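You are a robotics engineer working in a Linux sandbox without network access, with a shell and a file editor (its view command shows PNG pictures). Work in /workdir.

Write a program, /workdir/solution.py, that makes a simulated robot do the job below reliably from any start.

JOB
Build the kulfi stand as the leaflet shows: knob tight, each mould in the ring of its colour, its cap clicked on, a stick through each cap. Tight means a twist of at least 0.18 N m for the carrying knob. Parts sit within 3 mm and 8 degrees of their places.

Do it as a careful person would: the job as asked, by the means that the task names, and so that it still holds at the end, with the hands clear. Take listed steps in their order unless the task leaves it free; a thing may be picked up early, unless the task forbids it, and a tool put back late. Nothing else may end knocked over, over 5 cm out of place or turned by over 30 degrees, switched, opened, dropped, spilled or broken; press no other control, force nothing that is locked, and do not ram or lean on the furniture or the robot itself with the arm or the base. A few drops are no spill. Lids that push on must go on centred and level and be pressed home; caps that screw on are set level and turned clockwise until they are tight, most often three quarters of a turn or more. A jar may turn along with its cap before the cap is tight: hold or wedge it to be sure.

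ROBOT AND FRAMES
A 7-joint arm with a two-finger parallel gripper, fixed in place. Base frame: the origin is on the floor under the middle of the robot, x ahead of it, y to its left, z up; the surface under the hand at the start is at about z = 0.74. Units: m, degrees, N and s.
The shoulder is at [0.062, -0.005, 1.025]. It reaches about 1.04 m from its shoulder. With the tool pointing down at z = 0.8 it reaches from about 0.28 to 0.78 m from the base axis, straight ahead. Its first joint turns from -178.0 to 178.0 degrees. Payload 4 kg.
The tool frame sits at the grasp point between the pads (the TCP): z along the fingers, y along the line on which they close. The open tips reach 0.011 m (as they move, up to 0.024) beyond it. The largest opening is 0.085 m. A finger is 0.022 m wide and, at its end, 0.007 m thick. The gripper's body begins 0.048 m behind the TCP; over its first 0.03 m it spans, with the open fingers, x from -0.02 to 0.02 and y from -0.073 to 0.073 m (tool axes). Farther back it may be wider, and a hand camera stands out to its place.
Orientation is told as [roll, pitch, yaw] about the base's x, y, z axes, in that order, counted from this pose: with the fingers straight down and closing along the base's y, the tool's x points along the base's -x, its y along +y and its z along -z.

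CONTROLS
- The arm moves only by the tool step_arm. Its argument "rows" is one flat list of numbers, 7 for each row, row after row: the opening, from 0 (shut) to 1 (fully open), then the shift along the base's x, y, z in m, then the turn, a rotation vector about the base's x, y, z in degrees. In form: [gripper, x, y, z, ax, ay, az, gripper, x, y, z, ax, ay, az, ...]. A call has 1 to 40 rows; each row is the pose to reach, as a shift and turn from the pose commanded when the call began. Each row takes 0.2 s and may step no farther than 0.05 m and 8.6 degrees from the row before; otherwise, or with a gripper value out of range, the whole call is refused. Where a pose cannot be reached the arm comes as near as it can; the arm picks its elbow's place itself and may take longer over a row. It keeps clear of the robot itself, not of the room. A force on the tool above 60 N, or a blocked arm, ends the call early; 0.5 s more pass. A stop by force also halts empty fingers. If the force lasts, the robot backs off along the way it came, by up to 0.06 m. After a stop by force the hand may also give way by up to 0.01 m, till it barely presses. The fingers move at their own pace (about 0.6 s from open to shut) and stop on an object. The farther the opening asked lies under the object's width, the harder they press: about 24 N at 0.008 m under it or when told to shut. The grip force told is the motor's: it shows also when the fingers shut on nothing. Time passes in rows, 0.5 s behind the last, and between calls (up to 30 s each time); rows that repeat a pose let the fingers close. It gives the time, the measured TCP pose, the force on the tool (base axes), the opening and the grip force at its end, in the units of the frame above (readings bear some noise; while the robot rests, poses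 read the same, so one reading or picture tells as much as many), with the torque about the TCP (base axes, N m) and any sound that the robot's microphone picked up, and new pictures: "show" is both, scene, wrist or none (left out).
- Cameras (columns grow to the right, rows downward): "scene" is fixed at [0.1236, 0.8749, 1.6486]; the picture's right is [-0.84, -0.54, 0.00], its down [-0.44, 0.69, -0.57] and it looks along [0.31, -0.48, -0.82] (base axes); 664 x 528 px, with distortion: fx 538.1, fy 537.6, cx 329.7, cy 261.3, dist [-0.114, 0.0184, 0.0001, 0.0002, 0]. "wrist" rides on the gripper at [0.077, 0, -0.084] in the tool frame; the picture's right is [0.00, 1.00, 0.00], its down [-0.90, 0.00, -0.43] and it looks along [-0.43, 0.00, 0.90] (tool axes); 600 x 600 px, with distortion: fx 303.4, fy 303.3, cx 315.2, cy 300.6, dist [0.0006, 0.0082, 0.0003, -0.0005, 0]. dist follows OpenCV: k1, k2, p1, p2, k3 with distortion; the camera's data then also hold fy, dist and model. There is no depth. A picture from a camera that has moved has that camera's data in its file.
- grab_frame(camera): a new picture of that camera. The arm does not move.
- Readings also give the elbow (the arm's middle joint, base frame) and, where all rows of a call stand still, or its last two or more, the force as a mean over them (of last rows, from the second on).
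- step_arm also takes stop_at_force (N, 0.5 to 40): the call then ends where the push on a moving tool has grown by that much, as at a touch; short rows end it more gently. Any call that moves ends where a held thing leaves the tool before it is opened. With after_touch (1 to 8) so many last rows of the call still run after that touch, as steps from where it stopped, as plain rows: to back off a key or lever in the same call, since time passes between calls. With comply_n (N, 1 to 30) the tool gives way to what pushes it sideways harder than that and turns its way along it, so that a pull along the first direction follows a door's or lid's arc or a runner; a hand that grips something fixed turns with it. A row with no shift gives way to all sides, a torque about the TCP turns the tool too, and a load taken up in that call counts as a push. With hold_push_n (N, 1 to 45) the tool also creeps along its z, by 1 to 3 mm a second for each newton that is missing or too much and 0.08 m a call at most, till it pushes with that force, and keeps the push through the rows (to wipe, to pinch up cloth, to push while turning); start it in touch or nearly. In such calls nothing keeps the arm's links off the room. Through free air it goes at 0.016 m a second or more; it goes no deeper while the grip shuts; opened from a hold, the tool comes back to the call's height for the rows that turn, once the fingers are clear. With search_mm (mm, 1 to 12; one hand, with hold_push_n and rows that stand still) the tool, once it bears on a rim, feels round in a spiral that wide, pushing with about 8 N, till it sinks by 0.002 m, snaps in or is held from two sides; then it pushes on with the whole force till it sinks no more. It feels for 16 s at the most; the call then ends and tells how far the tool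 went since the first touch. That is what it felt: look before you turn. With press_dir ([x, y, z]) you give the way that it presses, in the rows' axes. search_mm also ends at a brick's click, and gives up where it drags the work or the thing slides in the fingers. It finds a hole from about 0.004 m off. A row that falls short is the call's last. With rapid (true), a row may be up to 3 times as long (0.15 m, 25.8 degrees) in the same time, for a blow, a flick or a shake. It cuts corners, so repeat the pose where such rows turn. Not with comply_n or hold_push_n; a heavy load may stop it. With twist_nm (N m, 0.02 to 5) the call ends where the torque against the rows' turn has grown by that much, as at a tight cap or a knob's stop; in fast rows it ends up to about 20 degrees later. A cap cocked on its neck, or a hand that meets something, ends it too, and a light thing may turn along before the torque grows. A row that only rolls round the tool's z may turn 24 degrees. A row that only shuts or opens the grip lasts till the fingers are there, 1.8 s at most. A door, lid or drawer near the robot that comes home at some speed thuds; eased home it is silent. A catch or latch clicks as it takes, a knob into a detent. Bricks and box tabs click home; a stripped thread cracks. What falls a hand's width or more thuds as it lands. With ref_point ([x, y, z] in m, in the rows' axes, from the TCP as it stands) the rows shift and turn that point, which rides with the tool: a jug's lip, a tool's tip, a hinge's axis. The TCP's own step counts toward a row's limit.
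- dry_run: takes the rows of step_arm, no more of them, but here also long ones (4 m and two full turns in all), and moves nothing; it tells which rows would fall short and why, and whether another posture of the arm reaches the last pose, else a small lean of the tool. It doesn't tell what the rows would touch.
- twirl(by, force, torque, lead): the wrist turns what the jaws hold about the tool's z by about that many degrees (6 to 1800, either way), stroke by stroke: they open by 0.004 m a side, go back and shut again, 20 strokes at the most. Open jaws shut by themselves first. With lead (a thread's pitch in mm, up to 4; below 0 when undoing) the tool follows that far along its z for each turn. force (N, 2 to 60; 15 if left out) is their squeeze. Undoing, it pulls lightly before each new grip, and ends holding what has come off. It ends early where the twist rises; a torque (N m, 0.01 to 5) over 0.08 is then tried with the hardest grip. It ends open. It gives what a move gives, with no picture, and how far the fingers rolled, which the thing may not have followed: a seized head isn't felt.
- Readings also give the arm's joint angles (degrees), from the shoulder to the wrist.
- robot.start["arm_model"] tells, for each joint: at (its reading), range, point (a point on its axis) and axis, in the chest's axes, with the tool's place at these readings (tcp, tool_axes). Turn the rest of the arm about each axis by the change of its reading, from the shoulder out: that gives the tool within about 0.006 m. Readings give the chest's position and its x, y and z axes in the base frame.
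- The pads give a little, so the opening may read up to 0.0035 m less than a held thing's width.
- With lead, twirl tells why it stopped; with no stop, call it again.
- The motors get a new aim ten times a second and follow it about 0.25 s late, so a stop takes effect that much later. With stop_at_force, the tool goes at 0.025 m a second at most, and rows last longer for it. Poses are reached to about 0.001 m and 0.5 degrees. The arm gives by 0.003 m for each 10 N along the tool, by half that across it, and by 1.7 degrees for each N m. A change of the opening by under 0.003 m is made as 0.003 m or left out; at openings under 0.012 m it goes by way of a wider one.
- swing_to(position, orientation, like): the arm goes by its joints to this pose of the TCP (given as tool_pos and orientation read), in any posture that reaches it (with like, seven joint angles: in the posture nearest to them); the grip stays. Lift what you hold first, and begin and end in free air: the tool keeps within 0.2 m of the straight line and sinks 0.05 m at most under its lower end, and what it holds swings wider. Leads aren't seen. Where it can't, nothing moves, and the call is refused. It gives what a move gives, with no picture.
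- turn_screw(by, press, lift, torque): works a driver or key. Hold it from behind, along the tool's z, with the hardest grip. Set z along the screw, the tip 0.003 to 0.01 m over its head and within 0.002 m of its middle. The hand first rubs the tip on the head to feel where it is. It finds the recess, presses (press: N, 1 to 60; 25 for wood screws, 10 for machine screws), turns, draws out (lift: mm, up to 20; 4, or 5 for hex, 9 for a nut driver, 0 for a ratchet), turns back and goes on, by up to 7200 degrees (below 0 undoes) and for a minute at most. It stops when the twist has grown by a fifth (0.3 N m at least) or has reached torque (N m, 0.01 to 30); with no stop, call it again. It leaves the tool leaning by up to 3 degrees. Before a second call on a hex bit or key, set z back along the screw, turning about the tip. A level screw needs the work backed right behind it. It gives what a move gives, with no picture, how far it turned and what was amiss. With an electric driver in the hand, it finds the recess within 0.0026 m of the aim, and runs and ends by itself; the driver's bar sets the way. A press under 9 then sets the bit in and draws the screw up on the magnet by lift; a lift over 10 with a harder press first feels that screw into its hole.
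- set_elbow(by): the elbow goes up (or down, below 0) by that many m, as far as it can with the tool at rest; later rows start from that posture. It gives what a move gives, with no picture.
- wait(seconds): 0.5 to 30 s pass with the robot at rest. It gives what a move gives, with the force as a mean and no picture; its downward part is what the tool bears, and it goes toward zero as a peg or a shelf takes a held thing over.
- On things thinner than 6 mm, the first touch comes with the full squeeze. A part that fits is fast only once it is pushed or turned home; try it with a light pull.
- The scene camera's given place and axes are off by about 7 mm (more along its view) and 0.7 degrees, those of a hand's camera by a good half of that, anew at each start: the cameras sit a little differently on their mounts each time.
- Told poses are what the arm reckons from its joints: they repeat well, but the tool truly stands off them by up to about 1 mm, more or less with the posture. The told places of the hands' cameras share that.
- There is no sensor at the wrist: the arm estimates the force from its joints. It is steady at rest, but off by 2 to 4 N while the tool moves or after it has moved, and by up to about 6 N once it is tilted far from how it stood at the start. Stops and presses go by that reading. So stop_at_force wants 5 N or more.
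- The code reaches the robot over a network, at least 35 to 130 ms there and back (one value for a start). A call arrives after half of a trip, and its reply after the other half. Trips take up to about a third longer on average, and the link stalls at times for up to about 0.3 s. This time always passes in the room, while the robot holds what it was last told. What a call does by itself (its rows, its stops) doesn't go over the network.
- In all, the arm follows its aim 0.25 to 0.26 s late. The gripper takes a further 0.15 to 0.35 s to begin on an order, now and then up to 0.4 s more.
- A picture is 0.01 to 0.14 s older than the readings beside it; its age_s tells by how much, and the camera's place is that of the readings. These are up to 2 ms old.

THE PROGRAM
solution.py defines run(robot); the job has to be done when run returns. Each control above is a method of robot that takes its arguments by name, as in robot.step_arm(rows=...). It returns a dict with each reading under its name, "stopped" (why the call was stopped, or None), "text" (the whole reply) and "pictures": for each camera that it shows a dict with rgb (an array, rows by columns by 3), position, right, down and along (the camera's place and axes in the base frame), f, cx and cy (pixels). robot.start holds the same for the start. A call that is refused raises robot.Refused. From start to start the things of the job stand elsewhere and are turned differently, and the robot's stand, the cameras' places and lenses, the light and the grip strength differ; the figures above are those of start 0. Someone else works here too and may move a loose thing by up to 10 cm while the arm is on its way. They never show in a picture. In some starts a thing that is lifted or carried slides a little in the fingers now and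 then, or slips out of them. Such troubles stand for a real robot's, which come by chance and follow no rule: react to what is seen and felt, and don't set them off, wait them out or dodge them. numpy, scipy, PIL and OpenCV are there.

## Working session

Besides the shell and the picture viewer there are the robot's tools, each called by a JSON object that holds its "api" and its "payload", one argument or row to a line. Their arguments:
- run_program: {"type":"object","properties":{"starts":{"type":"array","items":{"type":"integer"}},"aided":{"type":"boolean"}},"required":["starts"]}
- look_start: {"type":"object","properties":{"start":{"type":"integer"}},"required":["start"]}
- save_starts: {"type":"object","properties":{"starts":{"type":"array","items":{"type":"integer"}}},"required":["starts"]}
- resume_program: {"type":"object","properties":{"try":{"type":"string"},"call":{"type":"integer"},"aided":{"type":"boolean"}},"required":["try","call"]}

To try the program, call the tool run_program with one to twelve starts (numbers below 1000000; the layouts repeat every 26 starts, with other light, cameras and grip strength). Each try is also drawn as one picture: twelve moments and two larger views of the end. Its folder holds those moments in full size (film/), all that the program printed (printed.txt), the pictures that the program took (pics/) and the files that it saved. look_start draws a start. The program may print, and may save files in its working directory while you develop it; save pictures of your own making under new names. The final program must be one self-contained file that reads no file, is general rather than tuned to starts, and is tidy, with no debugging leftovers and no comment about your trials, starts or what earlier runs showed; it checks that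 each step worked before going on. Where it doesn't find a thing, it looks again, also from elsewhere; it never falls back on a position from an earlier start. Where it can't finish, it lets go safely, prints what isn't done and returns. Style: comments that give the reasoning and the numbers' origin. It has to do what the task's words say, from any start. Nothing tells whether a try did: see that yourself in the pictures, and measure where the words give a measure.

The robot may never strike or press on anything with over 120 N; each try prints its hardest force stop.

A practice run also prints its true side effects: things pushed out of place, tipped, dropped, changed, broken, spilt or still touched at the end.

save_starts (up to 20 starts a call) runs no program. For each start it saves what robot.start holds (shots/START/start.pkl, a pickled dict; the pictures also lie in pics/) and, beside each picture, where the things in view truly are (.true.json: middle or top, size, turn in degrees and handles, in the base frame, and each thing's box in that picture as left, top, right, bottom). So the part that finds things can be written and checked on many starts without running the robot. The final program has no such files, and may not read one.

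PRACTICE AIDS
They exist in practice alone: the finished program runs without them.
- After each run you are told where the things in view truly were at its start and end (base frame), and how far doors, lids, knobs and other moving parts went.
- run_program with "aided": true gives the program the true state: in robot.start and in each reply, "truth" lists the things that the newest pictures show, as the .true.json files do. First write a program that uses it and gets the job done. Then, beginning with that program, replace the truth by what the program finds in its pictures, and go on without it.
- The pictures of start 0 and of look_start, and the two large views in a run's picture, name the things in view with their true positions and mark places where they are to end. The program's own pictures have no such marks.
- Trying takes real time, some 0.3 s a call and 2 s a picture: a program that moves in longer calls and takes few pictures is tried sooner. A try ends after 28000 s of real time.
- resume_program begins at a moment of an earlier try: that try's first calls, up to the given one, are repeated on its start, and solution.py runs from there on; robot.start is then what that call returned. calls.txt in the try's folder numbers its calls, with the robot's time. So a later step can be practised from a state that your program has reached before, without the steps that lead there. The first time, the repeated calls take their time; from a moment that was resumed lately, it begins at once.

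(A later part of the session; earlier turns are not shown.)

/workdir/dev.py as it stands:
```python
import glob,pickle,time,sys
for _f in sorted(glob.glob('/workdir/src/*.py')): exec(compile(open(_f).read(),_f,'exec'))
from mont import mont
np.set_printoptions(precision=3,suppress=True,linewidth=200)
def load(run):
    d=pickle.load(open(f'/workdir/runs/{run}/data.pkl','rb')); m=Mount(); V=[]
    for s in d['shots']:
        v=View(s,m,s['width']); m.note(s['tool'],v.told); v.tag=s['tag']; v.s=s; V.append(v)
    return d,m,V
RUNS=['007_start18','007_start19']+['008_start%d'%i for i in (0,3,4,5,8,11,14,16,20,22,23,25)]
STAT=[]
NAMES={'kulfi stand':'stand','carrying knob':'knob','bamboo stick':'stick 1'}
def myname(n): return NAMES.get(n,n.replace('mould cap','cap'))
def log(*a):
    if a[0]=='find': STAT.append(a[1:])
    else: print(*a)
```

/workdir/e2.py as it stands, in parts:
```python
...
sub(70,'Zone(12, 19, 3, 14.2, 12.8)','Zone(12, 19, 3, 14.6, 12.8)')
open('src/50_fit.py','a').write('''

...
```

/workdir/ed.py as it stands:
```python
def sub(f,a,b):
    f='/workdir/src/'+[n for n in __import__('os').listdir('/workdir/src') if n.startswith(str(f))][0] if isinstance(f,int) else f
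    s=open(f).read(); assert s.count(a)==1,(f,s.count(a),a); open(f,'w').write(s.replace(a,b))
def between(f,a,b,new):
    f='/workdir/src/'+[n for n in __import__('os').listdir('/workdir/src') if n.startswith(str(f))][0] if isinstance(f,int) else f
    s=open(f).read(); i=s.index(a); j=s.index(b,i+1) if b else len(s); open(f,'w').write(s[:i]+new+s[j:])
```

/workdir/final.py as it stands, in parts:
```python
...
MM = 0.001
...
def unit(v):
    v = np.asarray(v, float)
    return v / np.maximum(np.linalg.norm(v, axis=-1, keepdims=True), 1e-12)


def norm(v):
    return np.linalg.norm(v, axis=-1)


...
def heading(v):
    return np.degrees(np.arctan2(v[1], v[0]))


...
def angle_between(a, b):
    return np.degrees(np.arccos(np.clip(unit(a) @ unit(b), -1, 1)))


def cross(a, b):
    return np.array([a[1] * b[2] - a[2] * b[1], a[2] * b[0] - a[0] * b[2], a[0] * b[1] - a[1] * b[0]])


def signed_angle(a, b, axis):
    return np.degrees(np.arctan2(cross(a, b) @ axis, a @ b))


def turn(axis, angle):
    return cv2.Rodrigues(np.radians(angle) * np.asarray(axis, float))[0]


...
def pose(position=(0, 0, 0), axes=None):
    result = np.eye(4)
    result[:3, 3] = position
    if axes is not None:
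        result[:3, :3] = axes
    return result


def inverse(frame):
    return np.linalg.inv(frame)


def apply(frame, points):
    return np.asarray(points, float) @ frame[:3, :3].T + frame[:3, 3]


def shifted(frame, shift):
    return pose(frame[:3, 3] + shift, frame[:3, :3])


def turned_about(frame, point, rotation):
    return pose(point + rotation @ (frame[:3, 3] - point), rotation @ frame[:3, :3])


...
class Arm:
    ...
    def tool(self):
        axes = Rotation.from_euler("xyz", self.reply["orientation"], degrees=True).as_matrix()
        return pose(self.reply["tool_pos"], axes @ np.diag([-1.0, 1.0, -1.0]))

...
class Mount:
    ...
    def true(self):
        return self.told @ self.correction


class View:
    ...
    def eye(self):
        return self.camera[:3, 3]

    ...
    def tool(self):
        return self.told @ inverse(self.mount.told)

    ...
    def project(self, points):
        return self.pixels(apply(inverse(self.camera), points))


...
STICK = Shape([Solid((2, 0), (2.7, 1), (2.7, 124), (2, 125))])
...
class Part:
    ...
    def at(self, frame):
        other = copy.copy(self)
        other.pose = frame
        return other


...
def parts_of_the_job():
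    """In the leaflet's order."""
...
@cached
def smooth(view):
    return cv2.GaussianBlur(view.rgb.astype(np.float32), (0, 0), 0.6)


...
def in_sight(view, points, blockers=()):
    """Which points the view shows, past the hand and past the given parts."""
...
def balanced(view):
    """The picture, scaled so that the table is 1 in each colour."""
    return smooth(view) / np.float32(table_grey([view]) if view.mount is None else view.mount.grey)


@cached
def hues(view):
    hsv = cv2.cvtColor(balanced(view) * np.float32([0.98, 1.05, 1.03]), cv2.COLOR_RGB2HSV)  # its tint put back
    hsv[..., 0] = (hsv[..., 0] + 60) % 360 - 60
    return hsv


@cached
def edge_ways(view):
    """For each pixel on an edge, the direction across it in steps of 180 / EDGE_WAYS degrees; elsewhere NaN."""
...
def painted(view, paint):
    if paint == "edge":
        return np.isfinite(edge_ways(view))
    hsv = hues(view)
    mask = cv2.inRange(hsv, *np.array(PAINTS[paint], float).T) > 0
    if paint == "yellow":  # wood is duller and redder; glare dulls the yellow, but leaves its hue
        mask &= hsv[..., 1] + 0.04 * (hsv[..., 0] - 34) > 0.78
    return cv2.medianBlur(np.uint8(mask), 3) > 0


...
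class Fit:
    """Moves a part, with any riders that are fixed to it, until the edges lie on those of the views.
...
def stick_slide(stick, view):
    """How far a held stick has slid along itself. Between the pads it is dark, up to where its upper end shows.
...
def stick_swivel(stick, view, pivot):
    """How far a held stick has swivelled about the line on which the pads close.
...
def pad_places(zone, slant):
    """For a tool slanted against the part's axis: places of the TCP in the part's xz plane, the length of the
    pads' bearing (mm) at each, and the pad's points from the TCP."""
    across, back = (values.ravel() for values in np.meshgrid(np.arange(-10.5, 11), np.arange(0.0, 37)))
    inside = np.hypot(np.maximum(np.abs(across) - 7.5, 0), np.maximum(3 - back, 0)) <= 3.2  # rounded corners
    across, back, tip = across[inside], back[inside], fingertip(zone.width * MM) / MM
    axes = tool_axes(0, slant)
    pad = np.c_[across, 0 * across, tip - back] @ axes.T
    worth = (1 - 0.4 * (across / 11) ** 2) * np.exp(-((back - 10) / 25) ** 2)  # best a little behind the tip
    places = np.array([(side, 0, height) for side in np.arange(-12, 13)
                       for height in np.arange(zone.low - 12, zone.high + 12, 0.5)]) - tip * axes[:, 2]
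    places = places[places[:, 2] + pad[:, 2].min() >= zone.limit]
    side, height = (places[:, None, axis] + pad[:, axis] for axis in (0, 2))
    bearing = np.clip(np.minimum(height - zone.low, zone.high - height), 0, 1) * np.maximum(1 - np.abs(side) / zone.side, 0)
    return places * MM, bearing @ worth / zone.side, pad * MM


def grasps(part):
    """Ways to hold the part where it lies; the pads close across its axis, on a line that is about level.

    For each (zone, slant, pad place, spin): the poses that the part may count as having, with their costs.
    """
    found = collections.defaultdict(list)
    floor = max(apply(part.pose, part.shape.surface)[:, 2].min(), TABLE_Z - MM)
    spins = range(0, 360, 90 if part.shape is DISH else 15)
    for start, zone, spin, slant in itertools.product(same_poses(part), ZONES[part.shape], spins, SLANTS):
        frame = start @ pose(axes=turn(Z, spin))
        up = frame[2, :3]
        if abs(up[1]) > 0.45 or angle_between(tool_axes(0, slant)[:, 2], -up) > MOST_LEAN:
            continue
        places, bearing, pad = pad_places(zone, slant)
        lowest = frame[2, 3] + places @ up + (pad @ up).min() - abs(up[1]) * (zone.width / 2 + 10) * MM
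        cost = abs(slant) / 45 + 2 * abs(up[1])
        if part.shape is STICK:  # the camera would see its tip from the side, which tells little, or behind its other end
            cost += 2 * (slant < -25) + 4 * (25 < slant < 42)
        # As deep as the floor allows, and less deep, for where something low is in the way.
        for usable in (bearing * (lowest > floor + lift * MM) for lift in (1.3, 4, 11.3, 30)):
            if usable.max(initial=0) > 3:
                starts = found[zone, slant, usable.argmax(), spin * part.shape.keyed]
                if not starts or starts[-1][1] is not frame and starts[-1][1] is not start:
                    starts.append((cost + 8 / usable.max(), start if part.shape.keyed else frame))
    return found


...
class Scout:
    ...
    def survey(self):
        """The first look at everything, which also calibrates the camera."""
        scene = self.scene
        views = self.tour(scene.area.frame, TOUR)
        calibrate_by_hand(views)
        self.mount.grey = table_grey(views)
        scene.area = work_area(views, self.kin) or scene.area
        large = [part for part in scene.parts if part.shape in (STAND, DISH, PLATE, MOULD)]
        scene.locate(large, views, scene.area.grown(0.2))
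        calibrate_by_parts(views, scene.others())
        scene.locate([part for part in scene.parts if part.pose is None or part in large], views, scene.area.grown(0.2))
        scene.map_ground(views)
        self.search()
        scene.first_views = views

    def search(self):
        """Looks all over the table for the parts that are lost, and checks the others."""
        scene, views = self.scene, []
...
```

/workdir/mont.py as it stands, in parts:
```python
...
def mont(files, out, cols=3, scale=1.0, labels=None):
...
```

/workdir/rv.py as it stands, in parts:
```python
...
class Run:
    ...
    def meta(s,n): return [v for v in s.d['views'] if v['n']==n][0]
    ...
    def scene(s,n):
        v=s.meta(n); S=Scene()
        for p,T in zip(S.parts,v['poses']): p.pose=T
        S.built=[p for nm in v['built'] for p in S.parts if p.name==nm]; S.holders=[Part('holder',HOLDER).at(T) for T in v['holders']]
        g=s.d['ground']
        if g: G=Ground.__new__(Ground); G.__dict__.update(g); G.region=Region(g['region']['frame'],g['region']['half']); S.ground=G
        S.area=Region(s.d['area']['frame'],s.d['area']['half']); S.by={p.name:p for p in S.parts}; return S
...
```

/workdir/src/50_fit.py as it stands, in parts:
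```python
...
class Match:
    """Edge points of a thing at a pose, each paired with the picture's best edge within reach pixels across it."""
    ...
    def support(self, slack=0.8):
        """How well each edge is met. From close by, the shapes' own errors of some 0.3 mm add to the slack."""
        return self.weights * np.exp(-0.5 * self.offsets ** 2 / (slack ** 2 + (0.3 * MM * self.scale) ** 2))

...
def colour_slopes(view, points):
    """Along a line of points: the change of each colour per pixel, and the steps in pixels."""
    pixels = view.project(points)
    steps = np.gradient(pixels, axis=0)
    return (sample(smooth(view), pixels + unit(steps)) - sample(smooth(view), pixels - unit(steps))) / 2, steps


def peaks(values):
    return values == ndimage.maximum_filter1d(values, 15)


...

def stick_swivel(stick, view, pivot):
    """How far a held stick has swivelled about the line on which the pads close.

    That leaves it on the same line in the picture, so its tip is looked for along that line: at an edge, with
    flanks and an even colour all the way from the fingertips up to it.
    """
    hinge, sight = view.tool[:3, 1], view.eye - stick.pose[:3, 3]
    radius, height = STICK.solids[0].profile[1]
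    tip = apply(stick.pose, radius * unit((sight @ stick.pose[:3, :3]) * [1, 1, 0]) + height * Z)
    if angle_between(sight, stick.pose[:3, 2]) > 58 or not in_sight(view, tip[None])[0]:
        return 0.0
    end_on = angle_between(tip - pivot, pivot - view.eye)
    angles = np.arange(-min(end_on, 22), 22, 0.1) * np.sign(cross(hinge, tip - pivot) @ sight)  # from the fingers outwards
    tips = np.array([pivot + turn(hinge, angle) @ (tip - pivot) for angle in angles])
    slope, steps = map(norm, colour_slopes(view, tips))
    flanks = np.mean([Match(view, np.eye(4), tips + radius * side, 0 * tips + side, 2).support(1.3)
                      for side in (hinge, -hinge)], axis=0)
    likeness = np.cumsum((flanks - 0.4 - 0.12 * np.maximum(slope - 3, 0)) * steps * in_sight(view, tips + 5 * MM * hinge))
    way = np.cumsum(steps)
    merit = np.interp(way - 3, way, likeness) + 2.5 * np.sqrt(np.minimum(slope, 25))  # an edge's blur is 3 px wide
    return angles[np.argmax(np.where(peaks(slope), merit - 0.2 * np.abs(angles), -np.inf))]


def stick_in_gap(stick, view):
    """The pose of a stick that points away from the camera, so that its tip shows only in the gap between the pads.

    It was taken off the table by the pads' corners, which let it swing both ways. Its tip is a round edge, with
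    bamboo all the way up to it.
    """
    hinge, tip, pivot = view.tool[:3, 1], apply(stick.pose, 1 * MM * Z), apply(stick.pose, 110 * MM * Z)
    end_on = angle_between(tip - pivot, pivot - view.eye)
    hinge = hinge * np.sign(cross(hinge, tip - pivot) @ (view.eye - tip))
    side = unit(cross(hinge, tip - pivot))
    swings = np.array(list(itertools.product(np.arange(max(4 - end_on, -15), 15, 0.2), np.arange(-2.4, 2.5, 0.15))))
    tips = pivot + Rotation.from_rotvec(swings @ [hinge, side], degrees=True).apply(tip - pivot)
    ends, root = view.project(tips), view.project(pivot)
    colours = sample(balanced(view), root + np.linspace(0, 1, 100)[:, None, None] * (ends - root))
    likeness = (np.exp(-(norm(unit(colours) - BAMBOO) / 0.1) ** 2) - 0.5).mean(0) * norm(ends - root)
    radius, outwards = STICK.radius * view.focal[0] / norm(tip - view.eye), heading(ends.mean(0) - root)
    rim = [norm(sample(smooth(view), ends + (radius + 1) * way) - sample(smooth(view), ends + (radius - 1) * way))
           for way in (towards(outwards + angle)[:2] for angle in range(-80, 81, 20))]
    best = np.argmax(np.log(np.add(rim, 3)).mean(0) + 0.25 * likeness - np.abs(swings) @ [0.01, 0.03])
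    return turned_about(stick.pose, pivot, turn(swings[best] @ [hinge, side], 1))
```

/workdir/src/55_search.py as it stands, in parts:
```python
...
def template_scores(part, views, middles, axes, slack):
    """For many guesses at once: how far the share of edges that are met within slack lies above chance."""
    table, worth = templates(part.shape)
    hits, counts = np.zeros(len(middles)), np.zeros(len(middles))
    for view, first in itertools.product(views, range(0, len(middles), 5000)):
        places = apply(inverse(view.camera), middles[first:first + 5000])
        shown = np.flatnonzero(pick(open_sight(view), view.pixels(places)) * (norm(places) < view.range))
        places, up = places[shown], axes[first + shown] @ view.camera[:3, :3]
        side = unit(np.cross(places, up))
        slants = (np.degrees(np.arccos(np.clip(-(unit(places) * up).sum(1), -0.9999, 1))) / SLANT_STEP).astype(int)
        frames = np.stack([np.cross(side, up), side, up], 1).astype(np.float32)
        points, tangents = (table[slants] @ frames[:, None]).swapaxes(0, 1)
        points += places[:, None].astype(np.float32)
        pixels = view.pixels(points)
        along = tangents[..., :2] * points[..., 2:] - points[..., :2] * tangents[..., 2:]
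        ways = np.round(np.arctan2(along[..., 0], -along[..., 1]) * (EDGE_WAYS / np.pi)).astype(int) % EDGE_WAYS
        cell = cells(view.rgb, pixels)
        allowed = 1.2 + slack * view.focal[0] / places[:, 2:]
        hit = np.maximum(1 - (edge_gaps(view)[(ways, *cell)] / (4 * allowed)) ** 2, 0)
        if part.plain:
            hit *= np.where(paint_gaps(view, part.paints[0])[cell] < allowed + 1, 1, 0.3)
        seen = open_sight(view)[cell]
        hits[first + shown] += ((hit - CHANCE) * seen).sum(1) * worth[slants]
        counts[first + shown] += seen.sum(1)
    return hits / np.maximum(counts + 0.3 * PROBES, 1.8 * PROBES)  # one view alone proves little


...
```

```bash
cd /workdir && export OMP_NUM_THREADS=1 OPENBLAS_NUM_THREADS=1 && python rv.py 028_start109 84 85 86 88 91 92; sed -n '/^1359.5/,$p' runs/028_start109/log.txt | grep -v "^.\{7\}find\|around\|stand pic\|close pic\|grounded\|at grasp" | cut -c1-130 | grep -v "call [0-9]* stopped" | sed 's/ F \[.*//' | tail -n +12 | head -70
```

```text
1406.0 == stick for the blue cap final cost inf  call 591
1406.0    SETBACK there was no way to grip the stick for the blue cap
1420.9 == stick for the blue cap final cost inf  call 600
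1440.9    z 24.7
1443.0    SETBACK there was no way to grip the stick for the blue cap
1460.4 == stick for the blue cap final cost inf  call 618
1480.7    z 28.1
1483.0    SETBACK there was no way to grip the stick for the blue cap
1500.1 == stick for the blue cap final cost inf  call 636
1519.6    z 21.5
1521.6    SETBACK there was no way to grip the stick for the blue cap
1538.9 == stick for the blue cap final cost inf  call 654
1559.3    z 23.5
1561.3    SETBACK there was no way to grip the stick for the blue cap
1578.3 == stick for the blue cap final cost inf  call 672
1597.7    z 26.1
1600.0    SETBACK there was no way to grip the stick for the blue cap
1600.0    final look
1619.5    carrier pic 146 [ -0.5  -1.2  -0.4   6.5 -11.5   0. ] sup 0.41/0.24 seen 5.0 
1619.5    placed pic 146 [-4.6 -0.  -5.7 -1.3 -5.8  0. ] sup 0.40/0.20 seen 1.6  5.9
1619.5    carrier pic 146 [-0.3  0.2 -0.2  0.1 -0.   0. ] sup 0.48/0.48 seen 5.3 
1619.5    placed pic 146 [ 0.1 -0.3  0.   0.4 -0.1  0. ] sup 0.79/0.79 seen 1.7  0.4
1619.5    carrier pic 146 [-0.2  0.1 -0.2 -0.4  0.3  0. ] sup 0.47/0.47 seen 5.3 
1619.5    placed pic 146 [ 0.3 -0.3  0.2  0.3 -0.2  0. ] sup 0.83/0.82 seen 1.7  0.8
1638.5 == stick for the green cap final cost 1.0 slant 4 w 5/19 tcp [ -1.   0. 121.] call 700
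1651.2    SETBACK something has been moved
1666.1 == stick for the green cap final cost inf  call 713
1666.1    SETBACK there was no way to grip the stick for the green cap
1689.1 == stick for the green cap final cost 0.7 slant 4 w 5/19 tcp [ -1.   0. 121.] call 722
1709.3    SETBACK the stick for the green cap is not in the fingers
1730.3 == stick for the green cap final cost inf  call 741
1730.3    SETBACK there was no way to grip the stick for the green cap
1753.0 == stick for the blue cap final cost inf  call 751
1775.7    z 25.5
1777.8    SETBACK there was no way to grip the stick for the blue cap
1788.5 == stick for the blue cap final cost inf  call 764
1808.0    z 23.5
1810.1    SETBACK there was no way to grip the stick for the blue cap
1820.9 == stick for the blue cap REST cost 9.6 slant 82 w 5/19 tcp [-24.   0. 123.] call 778
1840.4    closed 5.1 27.1
1852.9    held pic 180 [0. 0. 0. 0. 0. 0.] sup 0.84/0.84 seen 0.3 
1857.1    lowered -4.0 [-0.04 -0.02 -0.65]
1859.9 == stick for the blue cap final cost 3.8 slant 45 w 5/19 tcp [-22.   0. 120.] call 794
1878.6    closed 5.1 27.0
1890.6    held pic 183 [0. 0. 0. 0. 0. 0.] sup 0.45/0.45 seen 0.1 
1890.6    carrier pic 183 [ 0.1  0.2 -0.  -0.1 -0.1  0. ] sup 0.44/0.28 seen 0.3 
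1895.6    held pic 184 [0. 0. 0. 0. 0. 0.] sup 0.32/0.32 seen 0.2 
1895.6    carrier pic 184 [ 0.1  0.  -0.  -0.1 -0.2  0. ] sup 0.42/0.43 seen 0.4 
1899.7    lowered -5.0 [ 0.23 -0.98 82.6 ]
1902.8    lowered -5.0 [ 0.13  0.72 81.6 ]
1904.8    held pic 185 [0. 0. 0. 0. 0. 0.] sup 0.27/0.27 seen 0.2 
1904.8    SETBACK the stick for the blue cap has slid in the fingers
1907.0    held pic 186 [0. 0. 0. 0. 0. 0.] sup 0.26/0.26 seen 0.2 
1911.3    held pic 187 [0. 0. 0. 0. 0. 0.] sup 0.47/0.47 seen 0.2 
1911.3    carrier pic 187 [-0.  -0.1 -0.   0.3 -0.4  0. ] sup 0.49/0.50 seen 0.3 
1915.0    held pic 188 [0. 0. 0. 0. 0. 0.] sup 0.19/0.19 seen 0.2 
1915.0    carrier pic 188 [-0.  -0.1 -0.  -0.  -0.3  0. ] sup 0.49/0.47 seen 0.5 
1923.9    lowered -5.0 [ 0.57 -0.15  1.82]
1928.3    placed pic 189 [ 0.2  0.3 -0.  -0.1  0.1  0. ] sup 0.90/0.89 seen 0.4  0.6
1928.3 == stick for the green cap final cost 0.8 slant 4 w 5/19 tcp [ -1.   0. 121.] call 825
1936.5    SETBACK something has been moved
1940.1 END calls 829 pics 190 cpu 316
```

View /workdir/v/a.png

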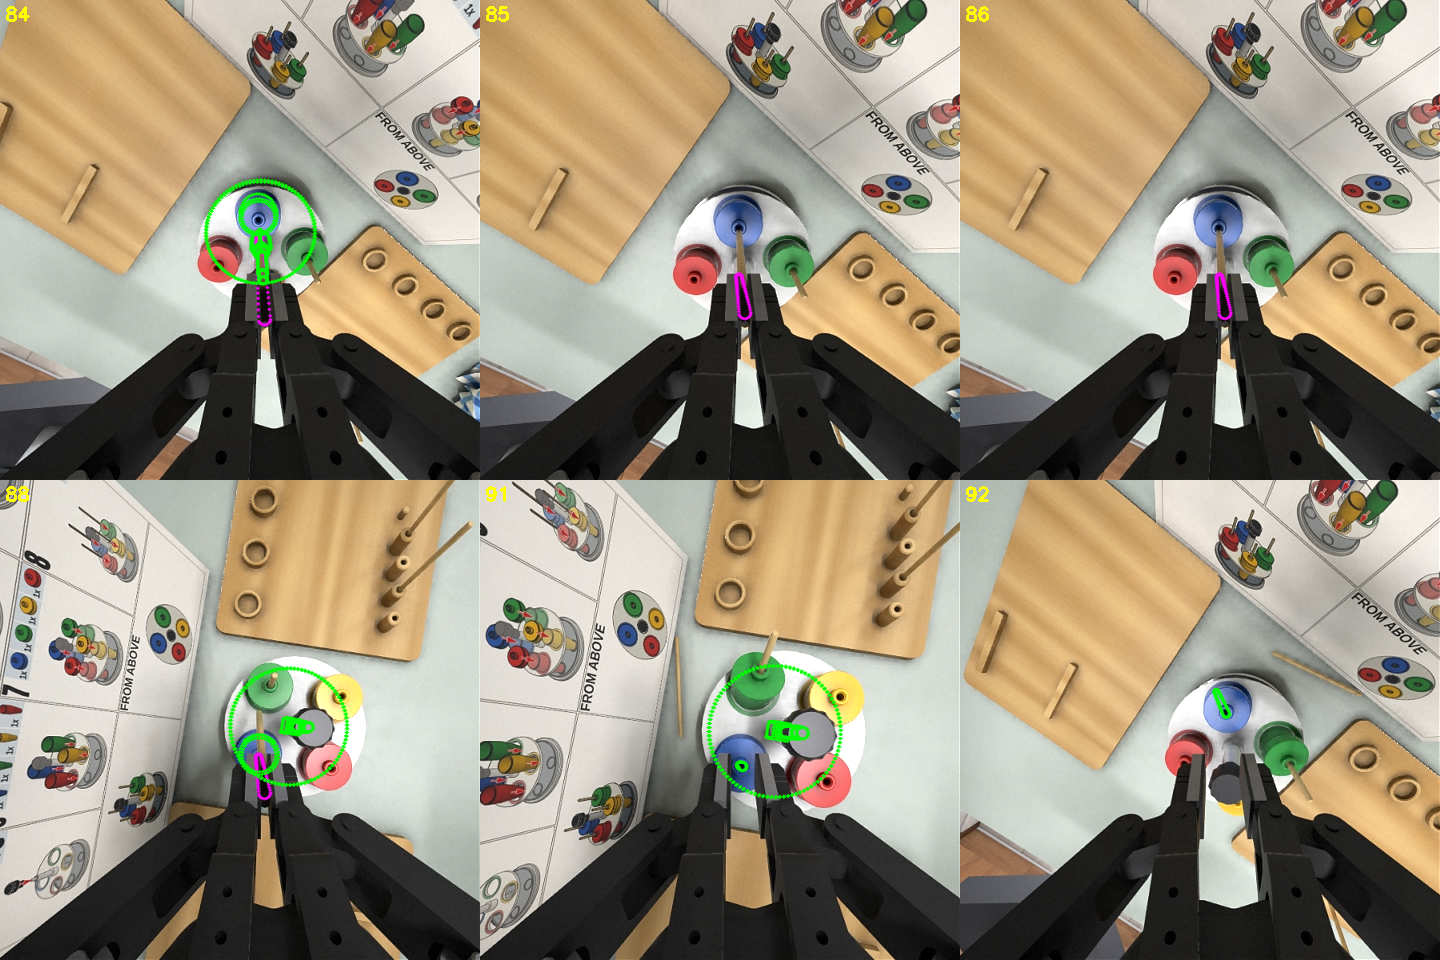

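```bash
cd /workdir && export OMP_NUM_THREADS=1 OPENBLAS_NUM_THREADS=1 && python - <<'EOF'
from ed import *
sub(46,'''@cached
def smooth(view):''','''@functools.lru_cache(6)  # quickly made and large, so it is kept for the views of one fit only
def smooth(view):''')
sub(46,'''@cached
def hues(view):
    hsv = cv2.cvtColor(balanced(view) * np.float32([0.98, 1.05, 1.03]), cv2.COLOR_RGB2HSV)  # its tint put back
    hsv[..., 0] = (hsv[..., 0] + 60) % 360 - 60
    return hsv


''','')
sub(46,'''    hsv = hues(view)
''','''    hsv = cv2.cvtColor(balanced(view) * np.float32([0.98, 1.05, 1.03]), cv2.COLOR_RGB2HSV)  # the table's tint put back
    hsv[..., 0] = (hsv[..., 0] + 60) % 360 - 60
''')
sub(70,'''    side, height = (places[:, None, axis] + pad[:, axis] for axis in (0, 2))
    bearing = np.clip(np.minimum(height - zone.low, zone.high - height), 0, 1) * np.maximum(1 - np.abs(side) / zone.side, 0)
    return places * MM, bearing @ worth / zone.side, pad * MM
''','''    bearing = np.array([np.clip(np.minimum(height - zone.low, zone.high - height), 0, 1)
                        * np.maximum(1 - np.abs(side) / zone.side, 0) @ worth / zone.side
                        for side, _, height in ((place + pad).T for place in places)])
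    return places[bearing > 3] * MM, bearing[bearing > 3], pad * MM
''')
sub(70,"if usable.max(initial=0) > 3:","if usable.any():")
sub(80,'''        scene.first_views = views
''','''        scene.first_views = views
        for view in views:
            view.maps.clear()
''')
EOF
grep -n "hues" src/*.py; python mem.py 1
```

```text
py VmRSS 11 RssAnon 4 VmHWM 11 cpu 0
libs VmRSS 78 RssAnon 36 VmHWM 78 cpu 0
src VmRSS 82 RssAnon 40 VmHWM 82 cpu 0
views VmRSS 98 RssAnon 53 VmHWM 98 cpu 0
hand VmRSS 119 RssAnon 71 VmHWM 137 cpu 1
area VmRSS 167 RssAnon 117 VmHWM 168 cpu 1
large VmRSS 227 RssAnon 176 VmHWM 246 cpu 15
calib VmRSS 227 RssAnon 176 VmHWM 227 cpu 16
all VmRSS 223 RssAnon 172 VmHWM 258 cpu 47
ground VmRSS 223 RssAnon 172 VmHWM 223 cpu 48
0 74.88 [10426.141  2171.468 13281.913]
cleared VmRSS 223 RssAnon 172 VmHWM 223 cpu 48
drip dish 3.41 VmRSS 223 RssAnon 172 VmHWM 223 cpu 48
holder plate 1.87 VmRSS 223 RssAnon 172 VmHWM 223 cpu 49
spacer tube 2.54 VmRSS 223 RssAnon 172 VmHWM 223 cpu 59
knob 8.77 VmRSS 224 RssAnon 173 VmHWM 224 cpu 61
knob 3.09 VmRSS 225 RssAnon 174 VmHWM 225 cpu 65
knob 0.90 VmRSS 225 RssAnon 174 VmHWM 225 cpu 65
blue mould 1.02 VmRSS 225 RssAnon 174 VmHWM 225 cpu 72
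blue cap 2.38 VmRSS 225 RssAnon 174 VmHWM 225 cpu 91
stick for the blue cap 0.44 VmRSS 225 RssAnon 174 VmHWM 225 cpu 99
stick for the green cap 0.53 VmRSS 225 RssAnon 174 VmHWM 225 cpu 100
stick for the yellow cap 0.48 VmRSS 225 RssAnon 174 VmHWM 225 cpu 102
stick for the yellow cap 0.43 VmRSS 225 RssAnon 174 VmHWM 225 cpu 103
```

```bash
cd /workdir && export OMP_NUM_THREADS=1 OPENBLAS_NUM_THREADS=1 && sed -i 's/range(0, len(middles), 5000))/range(0, len(middles), 2000))/; s/middles\[first:first + 5000\]/middles[first:first + 2000]/' src/55_search.py && cat > t53.py <<'EOF'
from rv import *
R=Run('028_start109'); ims=[]
g=R.meta(84)['held'][1]
for n in (84,85,86):
    view=R.view(n); part=parts_of_the_job()[-1].at(view.tool@g)
    axes = part.pose[:3, :3] @ turn(Z, heading(part.pose[:3, :3].T @ view.tool[:3, 1]) - 90)
    pivot = apply(view.tool, 6* MM * Z); how=dict(axes=axes,pivot=pivot)
    print(n,'prior',Fit(part,[view],(0,)*6).support)
    for _ in range(2):
        f=Fit(part, [view], (0, 0.5, 0, 0.7, 0, 0), **how); part=f.part
        s=stick_slide(part, view); part.pose = shifted(part.pose, s* part.pose[:3, 2])
        a=stick_swivel(part, view, pivot); part.pose = turned_about(part.pose, pivot, turn(view.tool[:3, 1], a))
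        print('  ',f.change,f.support,s,a)
    ims.append(cv2.resize(view.rgb[260:430,270:380,::-1],None,fx=4,fy=4,interpolation=cv2.INTER_CUBIC))
mont(ims,'v/a.png',3)
EOF
python t53.py; ls runs/*/dev.pkl | wc -l; df -h /workdir | tail -1
```

```text
84 prior 0.6465740234231839
   [ 0.     0.114  0.    -0.189  0.     0.   ] 0.6584475933674228 0.0 -0.8999999999997002
   [ 0.    -0.147  0.     0.167  0.     0.   ] 0.8196929539505899 0.0 3.126388037344441e-13
85 prior 0.6359326995437878
   [ 0.    -0.013  0.    -0.077  0.     0.   ] 0.6673533107532924 0.0 -0.8999999999997002
   [ 0.     0.084  0.    -0.023  0.     0.   ] 0.8239337383006407 0.0 3.126388037344441e-13
86 prior 0.6447748986707406
   [ 0.     0.074  0.    -0.146  0.     0.   ] 0.6734285554274836 0.0 -0.8999999999997002
   [0.    0.048 0.    0.025 0.    0.   ] 0.7995268786134759 0.0 -21.499999999999993
70
/dev/vda        252G  3.4G   78G   5% /
```

View /workdir/v/a.png

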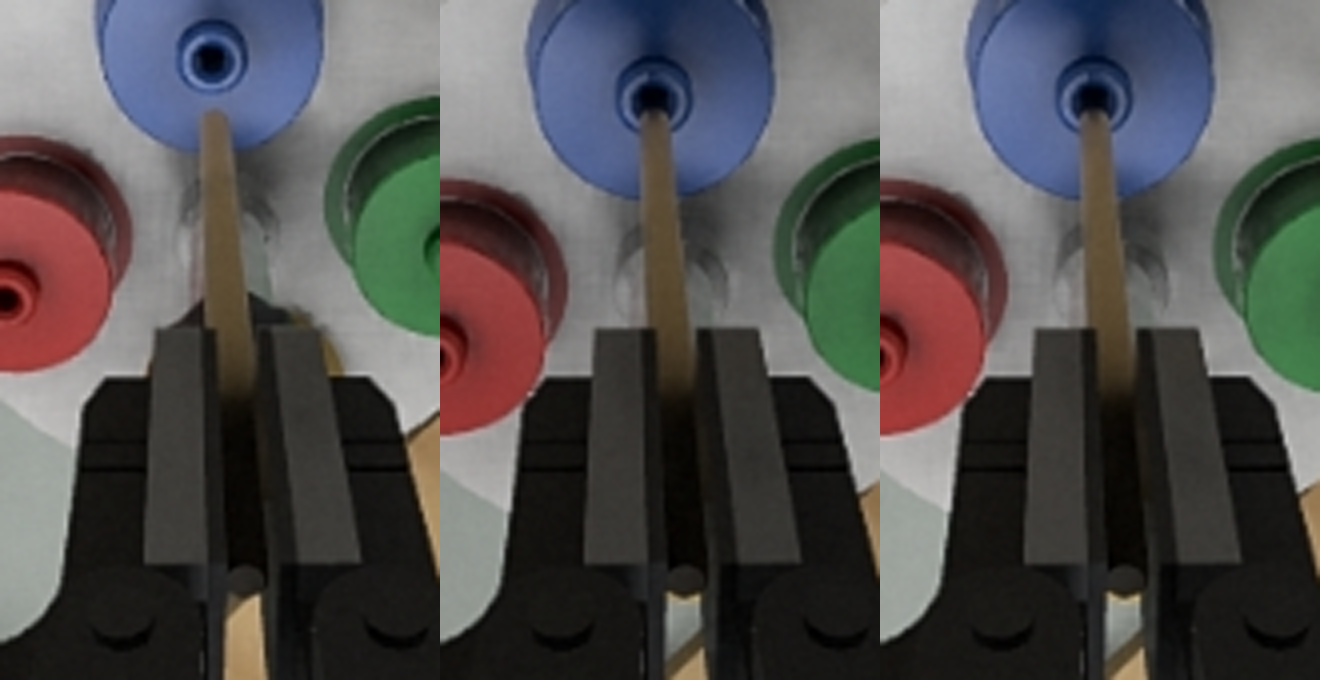

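```bash
cd /workdir && export OMP_NUM_THREADS=1 OPENBLAS_NUM_THREADS=1 && cat > t54.py <<'EOF'
from rv import *
import inspect
src=open('src/50_fit.py').read(); i=src.index('def stick_swivel'); j=src.index('def stick_in_gap')
exec(src[i:j].replace("    return angles[np.argmax","    k=np.flatnonzero(peaks(slope)); print(np.c_[angles,slope,flanks,likeness,merit][k][[0,1,2,3]].round(1).tolist(), np.isnan(merit).sum(), np.isnan(flanks).sum(), np.nanmax(merit))\n    return angles[np.argmax"))
exec(open('t53.py').read().split('\n',1)[1])
EOF
python t54.py | tail -6
```

```text
   [ 0.     0.084  0.    -0.023  0.     0.   ] 0.8239337383006407 0.0 3.126388037344441e-13
86 prior 0.6447748986707406
[[-22.0, 27.3, 0.2, -0.8, 11.7], [-18.5, 1.3, 0.2, -4.0, -0.7], [-16.6, 1.2, 0.3, -4.7, -1.6], [-15.4, 1.7, 0.3, -5.1, -1.4]] 0 0 12.09901454569357
   [ 0.     0.074  0.    -0.146  0.     0.   ] 0.6734285554274836 0.0 -0.8999999999997002
[[-21.5, 31.0, 0.4, -3.1, 12.3], [-17.6, 1.6, 0.3, -9.3, -5.8], [-15.7, 0.8, 0.3, -9.8, -7.2], [-14.5, 2.0, 0.4, -10.0, -6.3]] 0 0 12.305953905728163
   [0.    0.048 0.    0.025 0.    0.   ] 0.7995268786134759 0.0 -21.499999999999993
```

```bash
cd /workdir && export OMP_NUM_THREADS=1 OPENBLAS_NUM_THREADS=1 && sed -i 's/print(np.c_\[angles,slope,flanks,likeness,merit\]\[k\]\[\[0,1,2,3\]\].round(1).tolist()/print(np.c_[angles,view.project(tips),slope,flanks,likeness,merit][k][slope[k]>3].round(1)/' t54.py && python t54.py | tail -12; python - <<'EOF'
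import glob,pickle
d=pickle.load(open('/workdir/runs/028_start109/dev.pkl','rb'))
print(len(glob.glob('/workdir/runs/028_start109/pics/*_wrist.png')), max(w['n'] for w in d['views'] if w['n']<1000))
EOF
```

```text
   [ 0.     0.074  0.    -0.146  0.     0.   ] 0.6734285554274836 0.0 -0.8999999999997002
[[-21.5 322.9 342.   31.    0.4  -3.1  12.3]
 [ -3.9 322.9 297.    3.2   0.8  -6.7  -3.4]
 [  0.  322.9 287.1  29.5   0.4 -11.3   7.2]
 [  2.7 323.  280.2  28.1   0.6 -18.9  -2. ]
 [  4.7 323.  275.1  19.4   0.  -25.1 -10.3]
 [ 13.3 323.2 253.   14.2   0.1 -28.9 -17.2]
 [ 15.3 323.3 247.8  19.6   0.3 -34.1 -19.9]
 [ 17.5 323.3 242.1  32.3   0.2 -44.2 -24.4]
 [ 18.7 323.4 239.   38.6   0.1 -52.  -32.2]
 [ 21.  323.5 232.9  39.9   0.2 -65.8 -47.3]] 0 0 12.305953905728163
   [0.    0.048 0.    0.025 0.    0.   ] 0.7995268786134759 0.0 -21.499999999999993
191 190
```

```bash
cd /workdir && export OMP_NUM_THREADS=1 OPENBLAS_NUM_THREADS=1 && python - <<'EOF'
from ed import *
between(50,'def stick_swivel','def stick_in_gap','''def stick_swivel(stick, view, pivot):
    """How far a held stick has swivelled about the line on which the pads close.

    That leaves it on much the same line in the picture, so only its tip tells: an edge, with flanks and an even
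    colour all the way from the fingertips up to it.
    """
    hinge, sight = view.tool[:3, 1], view.eye - stick.pose[:3, 3]
    radius, height = STICK.solids[0].profile[1]
    tip = apply(stick.pose, radius * unit((sight @ stick.pose[:3, :3]) * [1, 1, 0]) + height * Z)
    if angle_between(sight, stick.pose[:3, 2]) > 58 or not in_sight(view, tip[None])[0]:
        return 0.0

    def likeness(end):
        line = np.linspace(end, pivot, 150)
        slope, steps = map(norm, colour_slopes(view, line))
        flanks = np.mean([Match(view, np.eye(4), line + radius * side, 0 * line + side, 2).support(1.3)
                          for side in (hinge, -hinge)], axis=0)
        counted = in_sight(view, line + 5 * MM * hinge) & (np.cumsum(steps) > 3)  # an edge's blur is 3 px wide
        return ((flanks - 0.4 - 0.12 * np.maximum(slope - 3, 0)) * steps)[counted].sum()

    end_on = angle_between(tip - pivot, pivot - view.eye)
    angles = np.arange(-min(end_on, 22), 22, 0.1) * np.sign(cross(hinge, tip - pivot) @ sight)
    tips = np.array([pivot + turn(hinge, angle) @ (tip - pivot) for angle in angles])
    edge = norm(colour_slopes(view, tips)[0])
    return angles[max(np.flatnonzero(peaks(edge)),
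                      key=lambda i: likeness(tips[i]) + 2.5 * np.sqrt(min(edge[i], 25)) - 0.2 * abs(angles[i]))]


''')
EOF
cat > t55.py <<'EOF'
from rv import *
new=stick_swivel
src=open('bak/c10/50_fit.py').read(); i=src.index('def stick_swivel'); j=src.index('def stick_in_gap'); exec(src[i:j]); old=stick_swivel
def measure(f,view,T):
    part=parts_of_the_job()[-1].at(T)
    axes = part.pose[:3, :3] @ turn(Z, heading(part.pose[:3, :3].T @ view.tool[:3, 1]) - 90)
    pivot = apply(view.tool, 6* MM * Z); how=dict(axes=axes,pivot=pivot)
    for _ in range(2):
        part=Fit(part, [view], (0, 0.5, 0, 0.7, 0, 0), **how).part
        part.pose = shifted(part.pose, stick_slide(part, view)* part.pose[:3, 2])
        part.pose = turned_about(part.pose, pivot, turn(view.tool[:3, 1], f(part, view, pivot)))
    return part
rng=np.random.default_rng(0); out=[]
for d in sorted(glob.glob('runs/*/dev.pkl'))[int(sys.argv[1])::2]:
    name=d.split('/')[1]
    if int(name[:3])<13: continue
    try: R=Run(name)
    except Exception as e: continue
    g=None
    for v in R.d['views']:
        if v['n']>=1000: continue
        if not (v['held'] and 'stick' in v['held'][0]): g=None; continue
        if g is None: g=v['held'][1]
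        sl=signed_angle(-Z,g[:3,2],-Y)
        if abs(sl)>38: continue
        view=R.view(v['n']); T=view.tool@g; pivot=apply(view.tool,6*MM*Z); a=rng.choice([-12,-6,6,12])
        P=[measure(old,view,T),measure(new,view,T),measure(new,view,turned_about(T,pivot,turn(view.tool[:3,1],a)))]
        tips=[apply(inverse(view.tool),p.pose[:3,3])-g[:3,3] for p in P]
        out.append((name,v['n'],sl,a,np.array(tips)/MM,[Fit(p,[view],(0,)*6).support for p in P],R.m.true[1,3]/MM)); R.V.clear()
pickle.dump(out,open(f'v/sw{sys.argv[1]}.pkl','wb'))
EOF
cat > t55b.py <<'EOF'
import pickle,numpy as np
np.set_printoptions(precision=1,suppress=True,linewidth=200)
o=sum([pickle.load(open(f'v/sw{i}.pkl','rb')) for i in (0,1)],[]); print(len(o))
for r in sorted(o,key=lambda r:r[:2]):
    t=r[4]
    if np.ptp(t[:,0])>1.5 or abs(t[1,0])>4 or r[5][1]<.5: print(r[0],r[1],'sl %.0f'%r[2],r[3],'x',t[:,0],'z',t[:,2],np.round(r[5],2).tolist(),'cam %.1f'%r[6])
EOF
(python t55.py 0 & python t55.py 1; wait); python t55b.py | tail -50
```

```text
Traceback (most recent call last):
  File "/workdir/t55.py", line 26, in <module>
    view=R.view(v['n']); T=view.tool@g; pivot=apply(view.tool,6*MM*Z); a=rng.choice([-12,-6,6,12])
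  File "/workdir/rv.py", line 9, in view
    v=s.meta(n); s.V[n]=View(v|dict(rgb=cv2.imread(sorted(glob.glob(s.dir+'/pics/*_wrist.png'),key=lambda f:int(f.split('/')[-1].split('_')[0]))[n-1-max(w['n'] for w in s.d['views'] if w['n']<1000)])[...,::-1]),s.m,v['width'])
                                                   ~~~~~~~~~~~~~~~~~~~~~~~~~~~~~~~~~~~~~~~~~~~~~~~~~~~~~~~~~~~~~~~~~~~~~~~~~~~~~~~~~~~~~~~~~~~~~^^^^^^^^^^^^^^^^^^^^^^^^^^^^^^^^^^^^^^^^^^^^^^^^^^^^^^
IndexError: list index out of range
Traceback (most recent call last):
  File "/workdir/t55.py", line 26, in <module>
    view=R.view(v['n']); T=view.tool@g; pivot=apply(view.tool,6*MM*Z); a=rng.choice([-12,-6,6,12])
  File "/workdir/rv.py", line 9, in view
    v=s.meta(n); s.V[n]=View(v|dict(rgb=cv2.imread(sorted(glob.glob(s.dir+'/pics/*_wrist.png'),key=lambda f:int(f.split('/')[-1].split('_')[0]))[n-1-max(w['n'] for w in s.d['views'] if w['n']<1000)])[...,::-1]),s.m,v['width'])
                                                   ~~~~~~~~~~~~~~~~~~~~~~~~~~~~~~~~~~~~~~~~~~~~~~~~~~~~~~~~~~~~~~~~~~~~~~~~~~~~~~~~~~~~~~~~~~~~~^^^^^^^^^^^^^^^^^^^^^^^^^^^^^^^^^^^^^^^^^^^^^^^^^^^^^^
IndexError: list index out of range
Traceback (most recent call last):
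  File "/workdir/t55b.py", line 3, in <module>
    o=sum([pickle.load(open(f'v/sw{i}.pkl','rb')) for i in (0,1)],[]); print(len(o))
                       ~~~~^^^^^^^^^^^^^^^^^^^^^
FileNotFoundError: [Errno 2] No such file or directory: 'v/sw0.pkl'
```

```bash
cd /workdir && export OMP_NUM_THREADS=1 OPENBLAS_NUM_THREADS=1 && sed -i "s/^    g=None$/    g=None\n    if len(glob.glob(R.dir+'\/pics\/*_wrist.png'))<max([w['n'] for w in R.d['views'] if w['n']<1000],default=999): continue/" t55.py && (python t55.py 0 & python t55.py 1; wait) 2>&1 | tail -3 | cut -c1-200; python t55b.py | tail -50
```

```text
164
024_start55 144 sl -0 -6 x [5.  1.2 1.2] z [-0.1 -0.  -0. ] [0.78, 0.86, 0.86] cam -1.6
024_start55 145 sl -0 -12 x [5.  1.2 1.2] z [-0.1 -0.  -0. ] [0.77, 0.86, 0.86] cam -1.6
024_start65 183 sl 4 6 x [12.1 12.1 12.1] z [0.2 0.2 0.3] [0.75, 0.75, 0.75] cam 2.0
024_start65 184 sl 4 -12 x [12.1 12.1 12.1] z [0.2 0.2 0.3] [0.76, 0.76, 0.76] cam 2.0
024_start65 185 sl 4 -6 x [10.5 10.5 10.5] z [0.3 0.3 0.3] [0.8, 0.8, 0.8] cam 2.0
024_start65 186 sl 4 12 x [10.5 10.5 10.5] z [0.3 0.3 0.3] [0.84, 0.84, 0.84] cam 2.0
026_start52 18 sl -0 -12 x [7.4 7.4 7.4] z [-0.2 -0.2 -0.2] [0.73, 0.73, 0.73] cam 0.1
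026_start52 19 sl -0 -6 x [7.4 7.4 7.4] z [-0.2 -0.2 -0.2] [0.73, 0.73, 0.73] cam 0.1
026_start52 20 sl -0 -6 x [9. 9. 9.] z [-0.4 -0.4 -0.4] [0.62, 0.61, 0.62] cam 0.1
028_start109 86 sl 4 6 x [-43.2  -1.8  -1.8] z [-11.4  -0.1  -0.1] [0.01, 0.8, 0.8] cam -5.3
028_start109 89 sl 4 12 x [7.6 7.6 7.6] z [0.2 0.2 0.2] [0.85, 0.85, 0.85] cam -5.3
028_start109 90 sl 4 -6 x [24. 24. 24.] z [-1. -1. -1.] [0.85, 0.58, 0.85] cam -5.3
028_start115 79 sl 15 -12 x [  1.5   1.5 -47.2] z [  0.4   0.4 -24.2] [0.85, 0.85, 0.35] cam -3.1
028_start118 79 sl 4 -12 x [3.8 0.6 0.6] z [0.2 0.  0. ] [0.75, 0.78, 0.77] cam 2.1
028_start118 84 sl -0 6 x [4.6 4.6 4. ] z [-0.1 -0.1 -0.1] [0.64, 0.64, 0.64] cam 2.1
028_start118 89 sl -0 -6 x [3.4 0.4 0.4] z [-0.1 -0.  -0. ] [0.77, 0.87, 0.87] cam 2.1
028_start123 84 sl 0 12 x [ 3.6 -0.4 -0.4] z [-0.1  0.   0. ] [0.74, 0.8, 0.8] cam -1.4
028_start127 89 sl 0 6 x [3.6 1.4 1.4] z [-0. -0. -0.] [0.7, 0.79, 0.79] cam -0.7
028_start129 84 sl 4 -6 x [ 3.8 -1.4 -1.4] z [ 0.2 -0.1 -0.1] [0.68, 0.76, 0.77] cam 3.2
```

```bash
cd /workdir && export OMP_NUM_THREADS=1 OPENBLAS_NUM_THREADS=1 && cat > t56.py <<'EOF'
from rv import *
o=sum([pickle.load(open(f'v/sw{i}.pkl','rb')) for i in (0,1)],[]); ims=[]
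for r in sorted(o,key=lambda r:r[:2]):
    t=r[4]
    if r[0][:3]=='028' and '109' not in r[0] and (np.ptp(t[:2,0])>1.5 or abs(t[1,0])>2.5):
        R=Run(r[0]); v=R.view(r[1]); k=r[1]
        while R.meta(k-1)['held']: k-=1
        g=R.meta(k)['held'][1]; px=v.project(apply(v.tool,g[:3,3]+t*MM+[2.7*MM,0,-1*MM])); c=px[1]; K=8
        M=np.array([[K,0,120-K*c[0]],[0,K,120-K*c[1]]]); im=cv2.warpAffine(v.rgb[...,::-1].copy(),M,(240,300),flags=cv2.INTER_CUBIC); im=cv2.convertScaleAbs(im,alpha=235/np.percentile(im,99))
        for p,col,dx in zip(px,[(255,0,255),(255,255,0)],(-40,40)): q=(p*K+M[:,2]).astype(int); cv2.line(im,(q[0]+dx,q[1]),(q[0]+2*dx,q[1]),col,1)
        cv2.putText(im,'%s %d %.1f'%(r[0][9:],r[1],t[1,0]),(3,15),0,.5,(255,255,255),1); ims.append(im)
mont(ims[:12],'v/a.png',6); print(len(ims)); x=np.array([r[4][1,0] for r in o]); x=x[abs(x)<6]; print(x.mean(),x.std())
EOF
python t56.py; grep -h -A14 "== stick" runs/028_*/log.txt | grep lowered | sed 's/.*\[\(.*\)\] F.*/\1/' | awk '{printf "%s ", $3}'
```

```text
10
-0.3127793663708508 1.6597115711651726
0.59 1.02 0.83 -0.65 82.6 0.41 1.35 0.3 1.18 0.89 1.27 0.93 1.17 0.26 -0.04 1.58 0.96 0.4 0.93 0.93 0.76 1.29 1.09 -0.12 1.72 0.38 0.67 0.95 1.02 1.06 0.33 0.92 1.42 1.71 1.93 1.56 1.21 0.97 79.76 0.46 1.61 1.02 
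```

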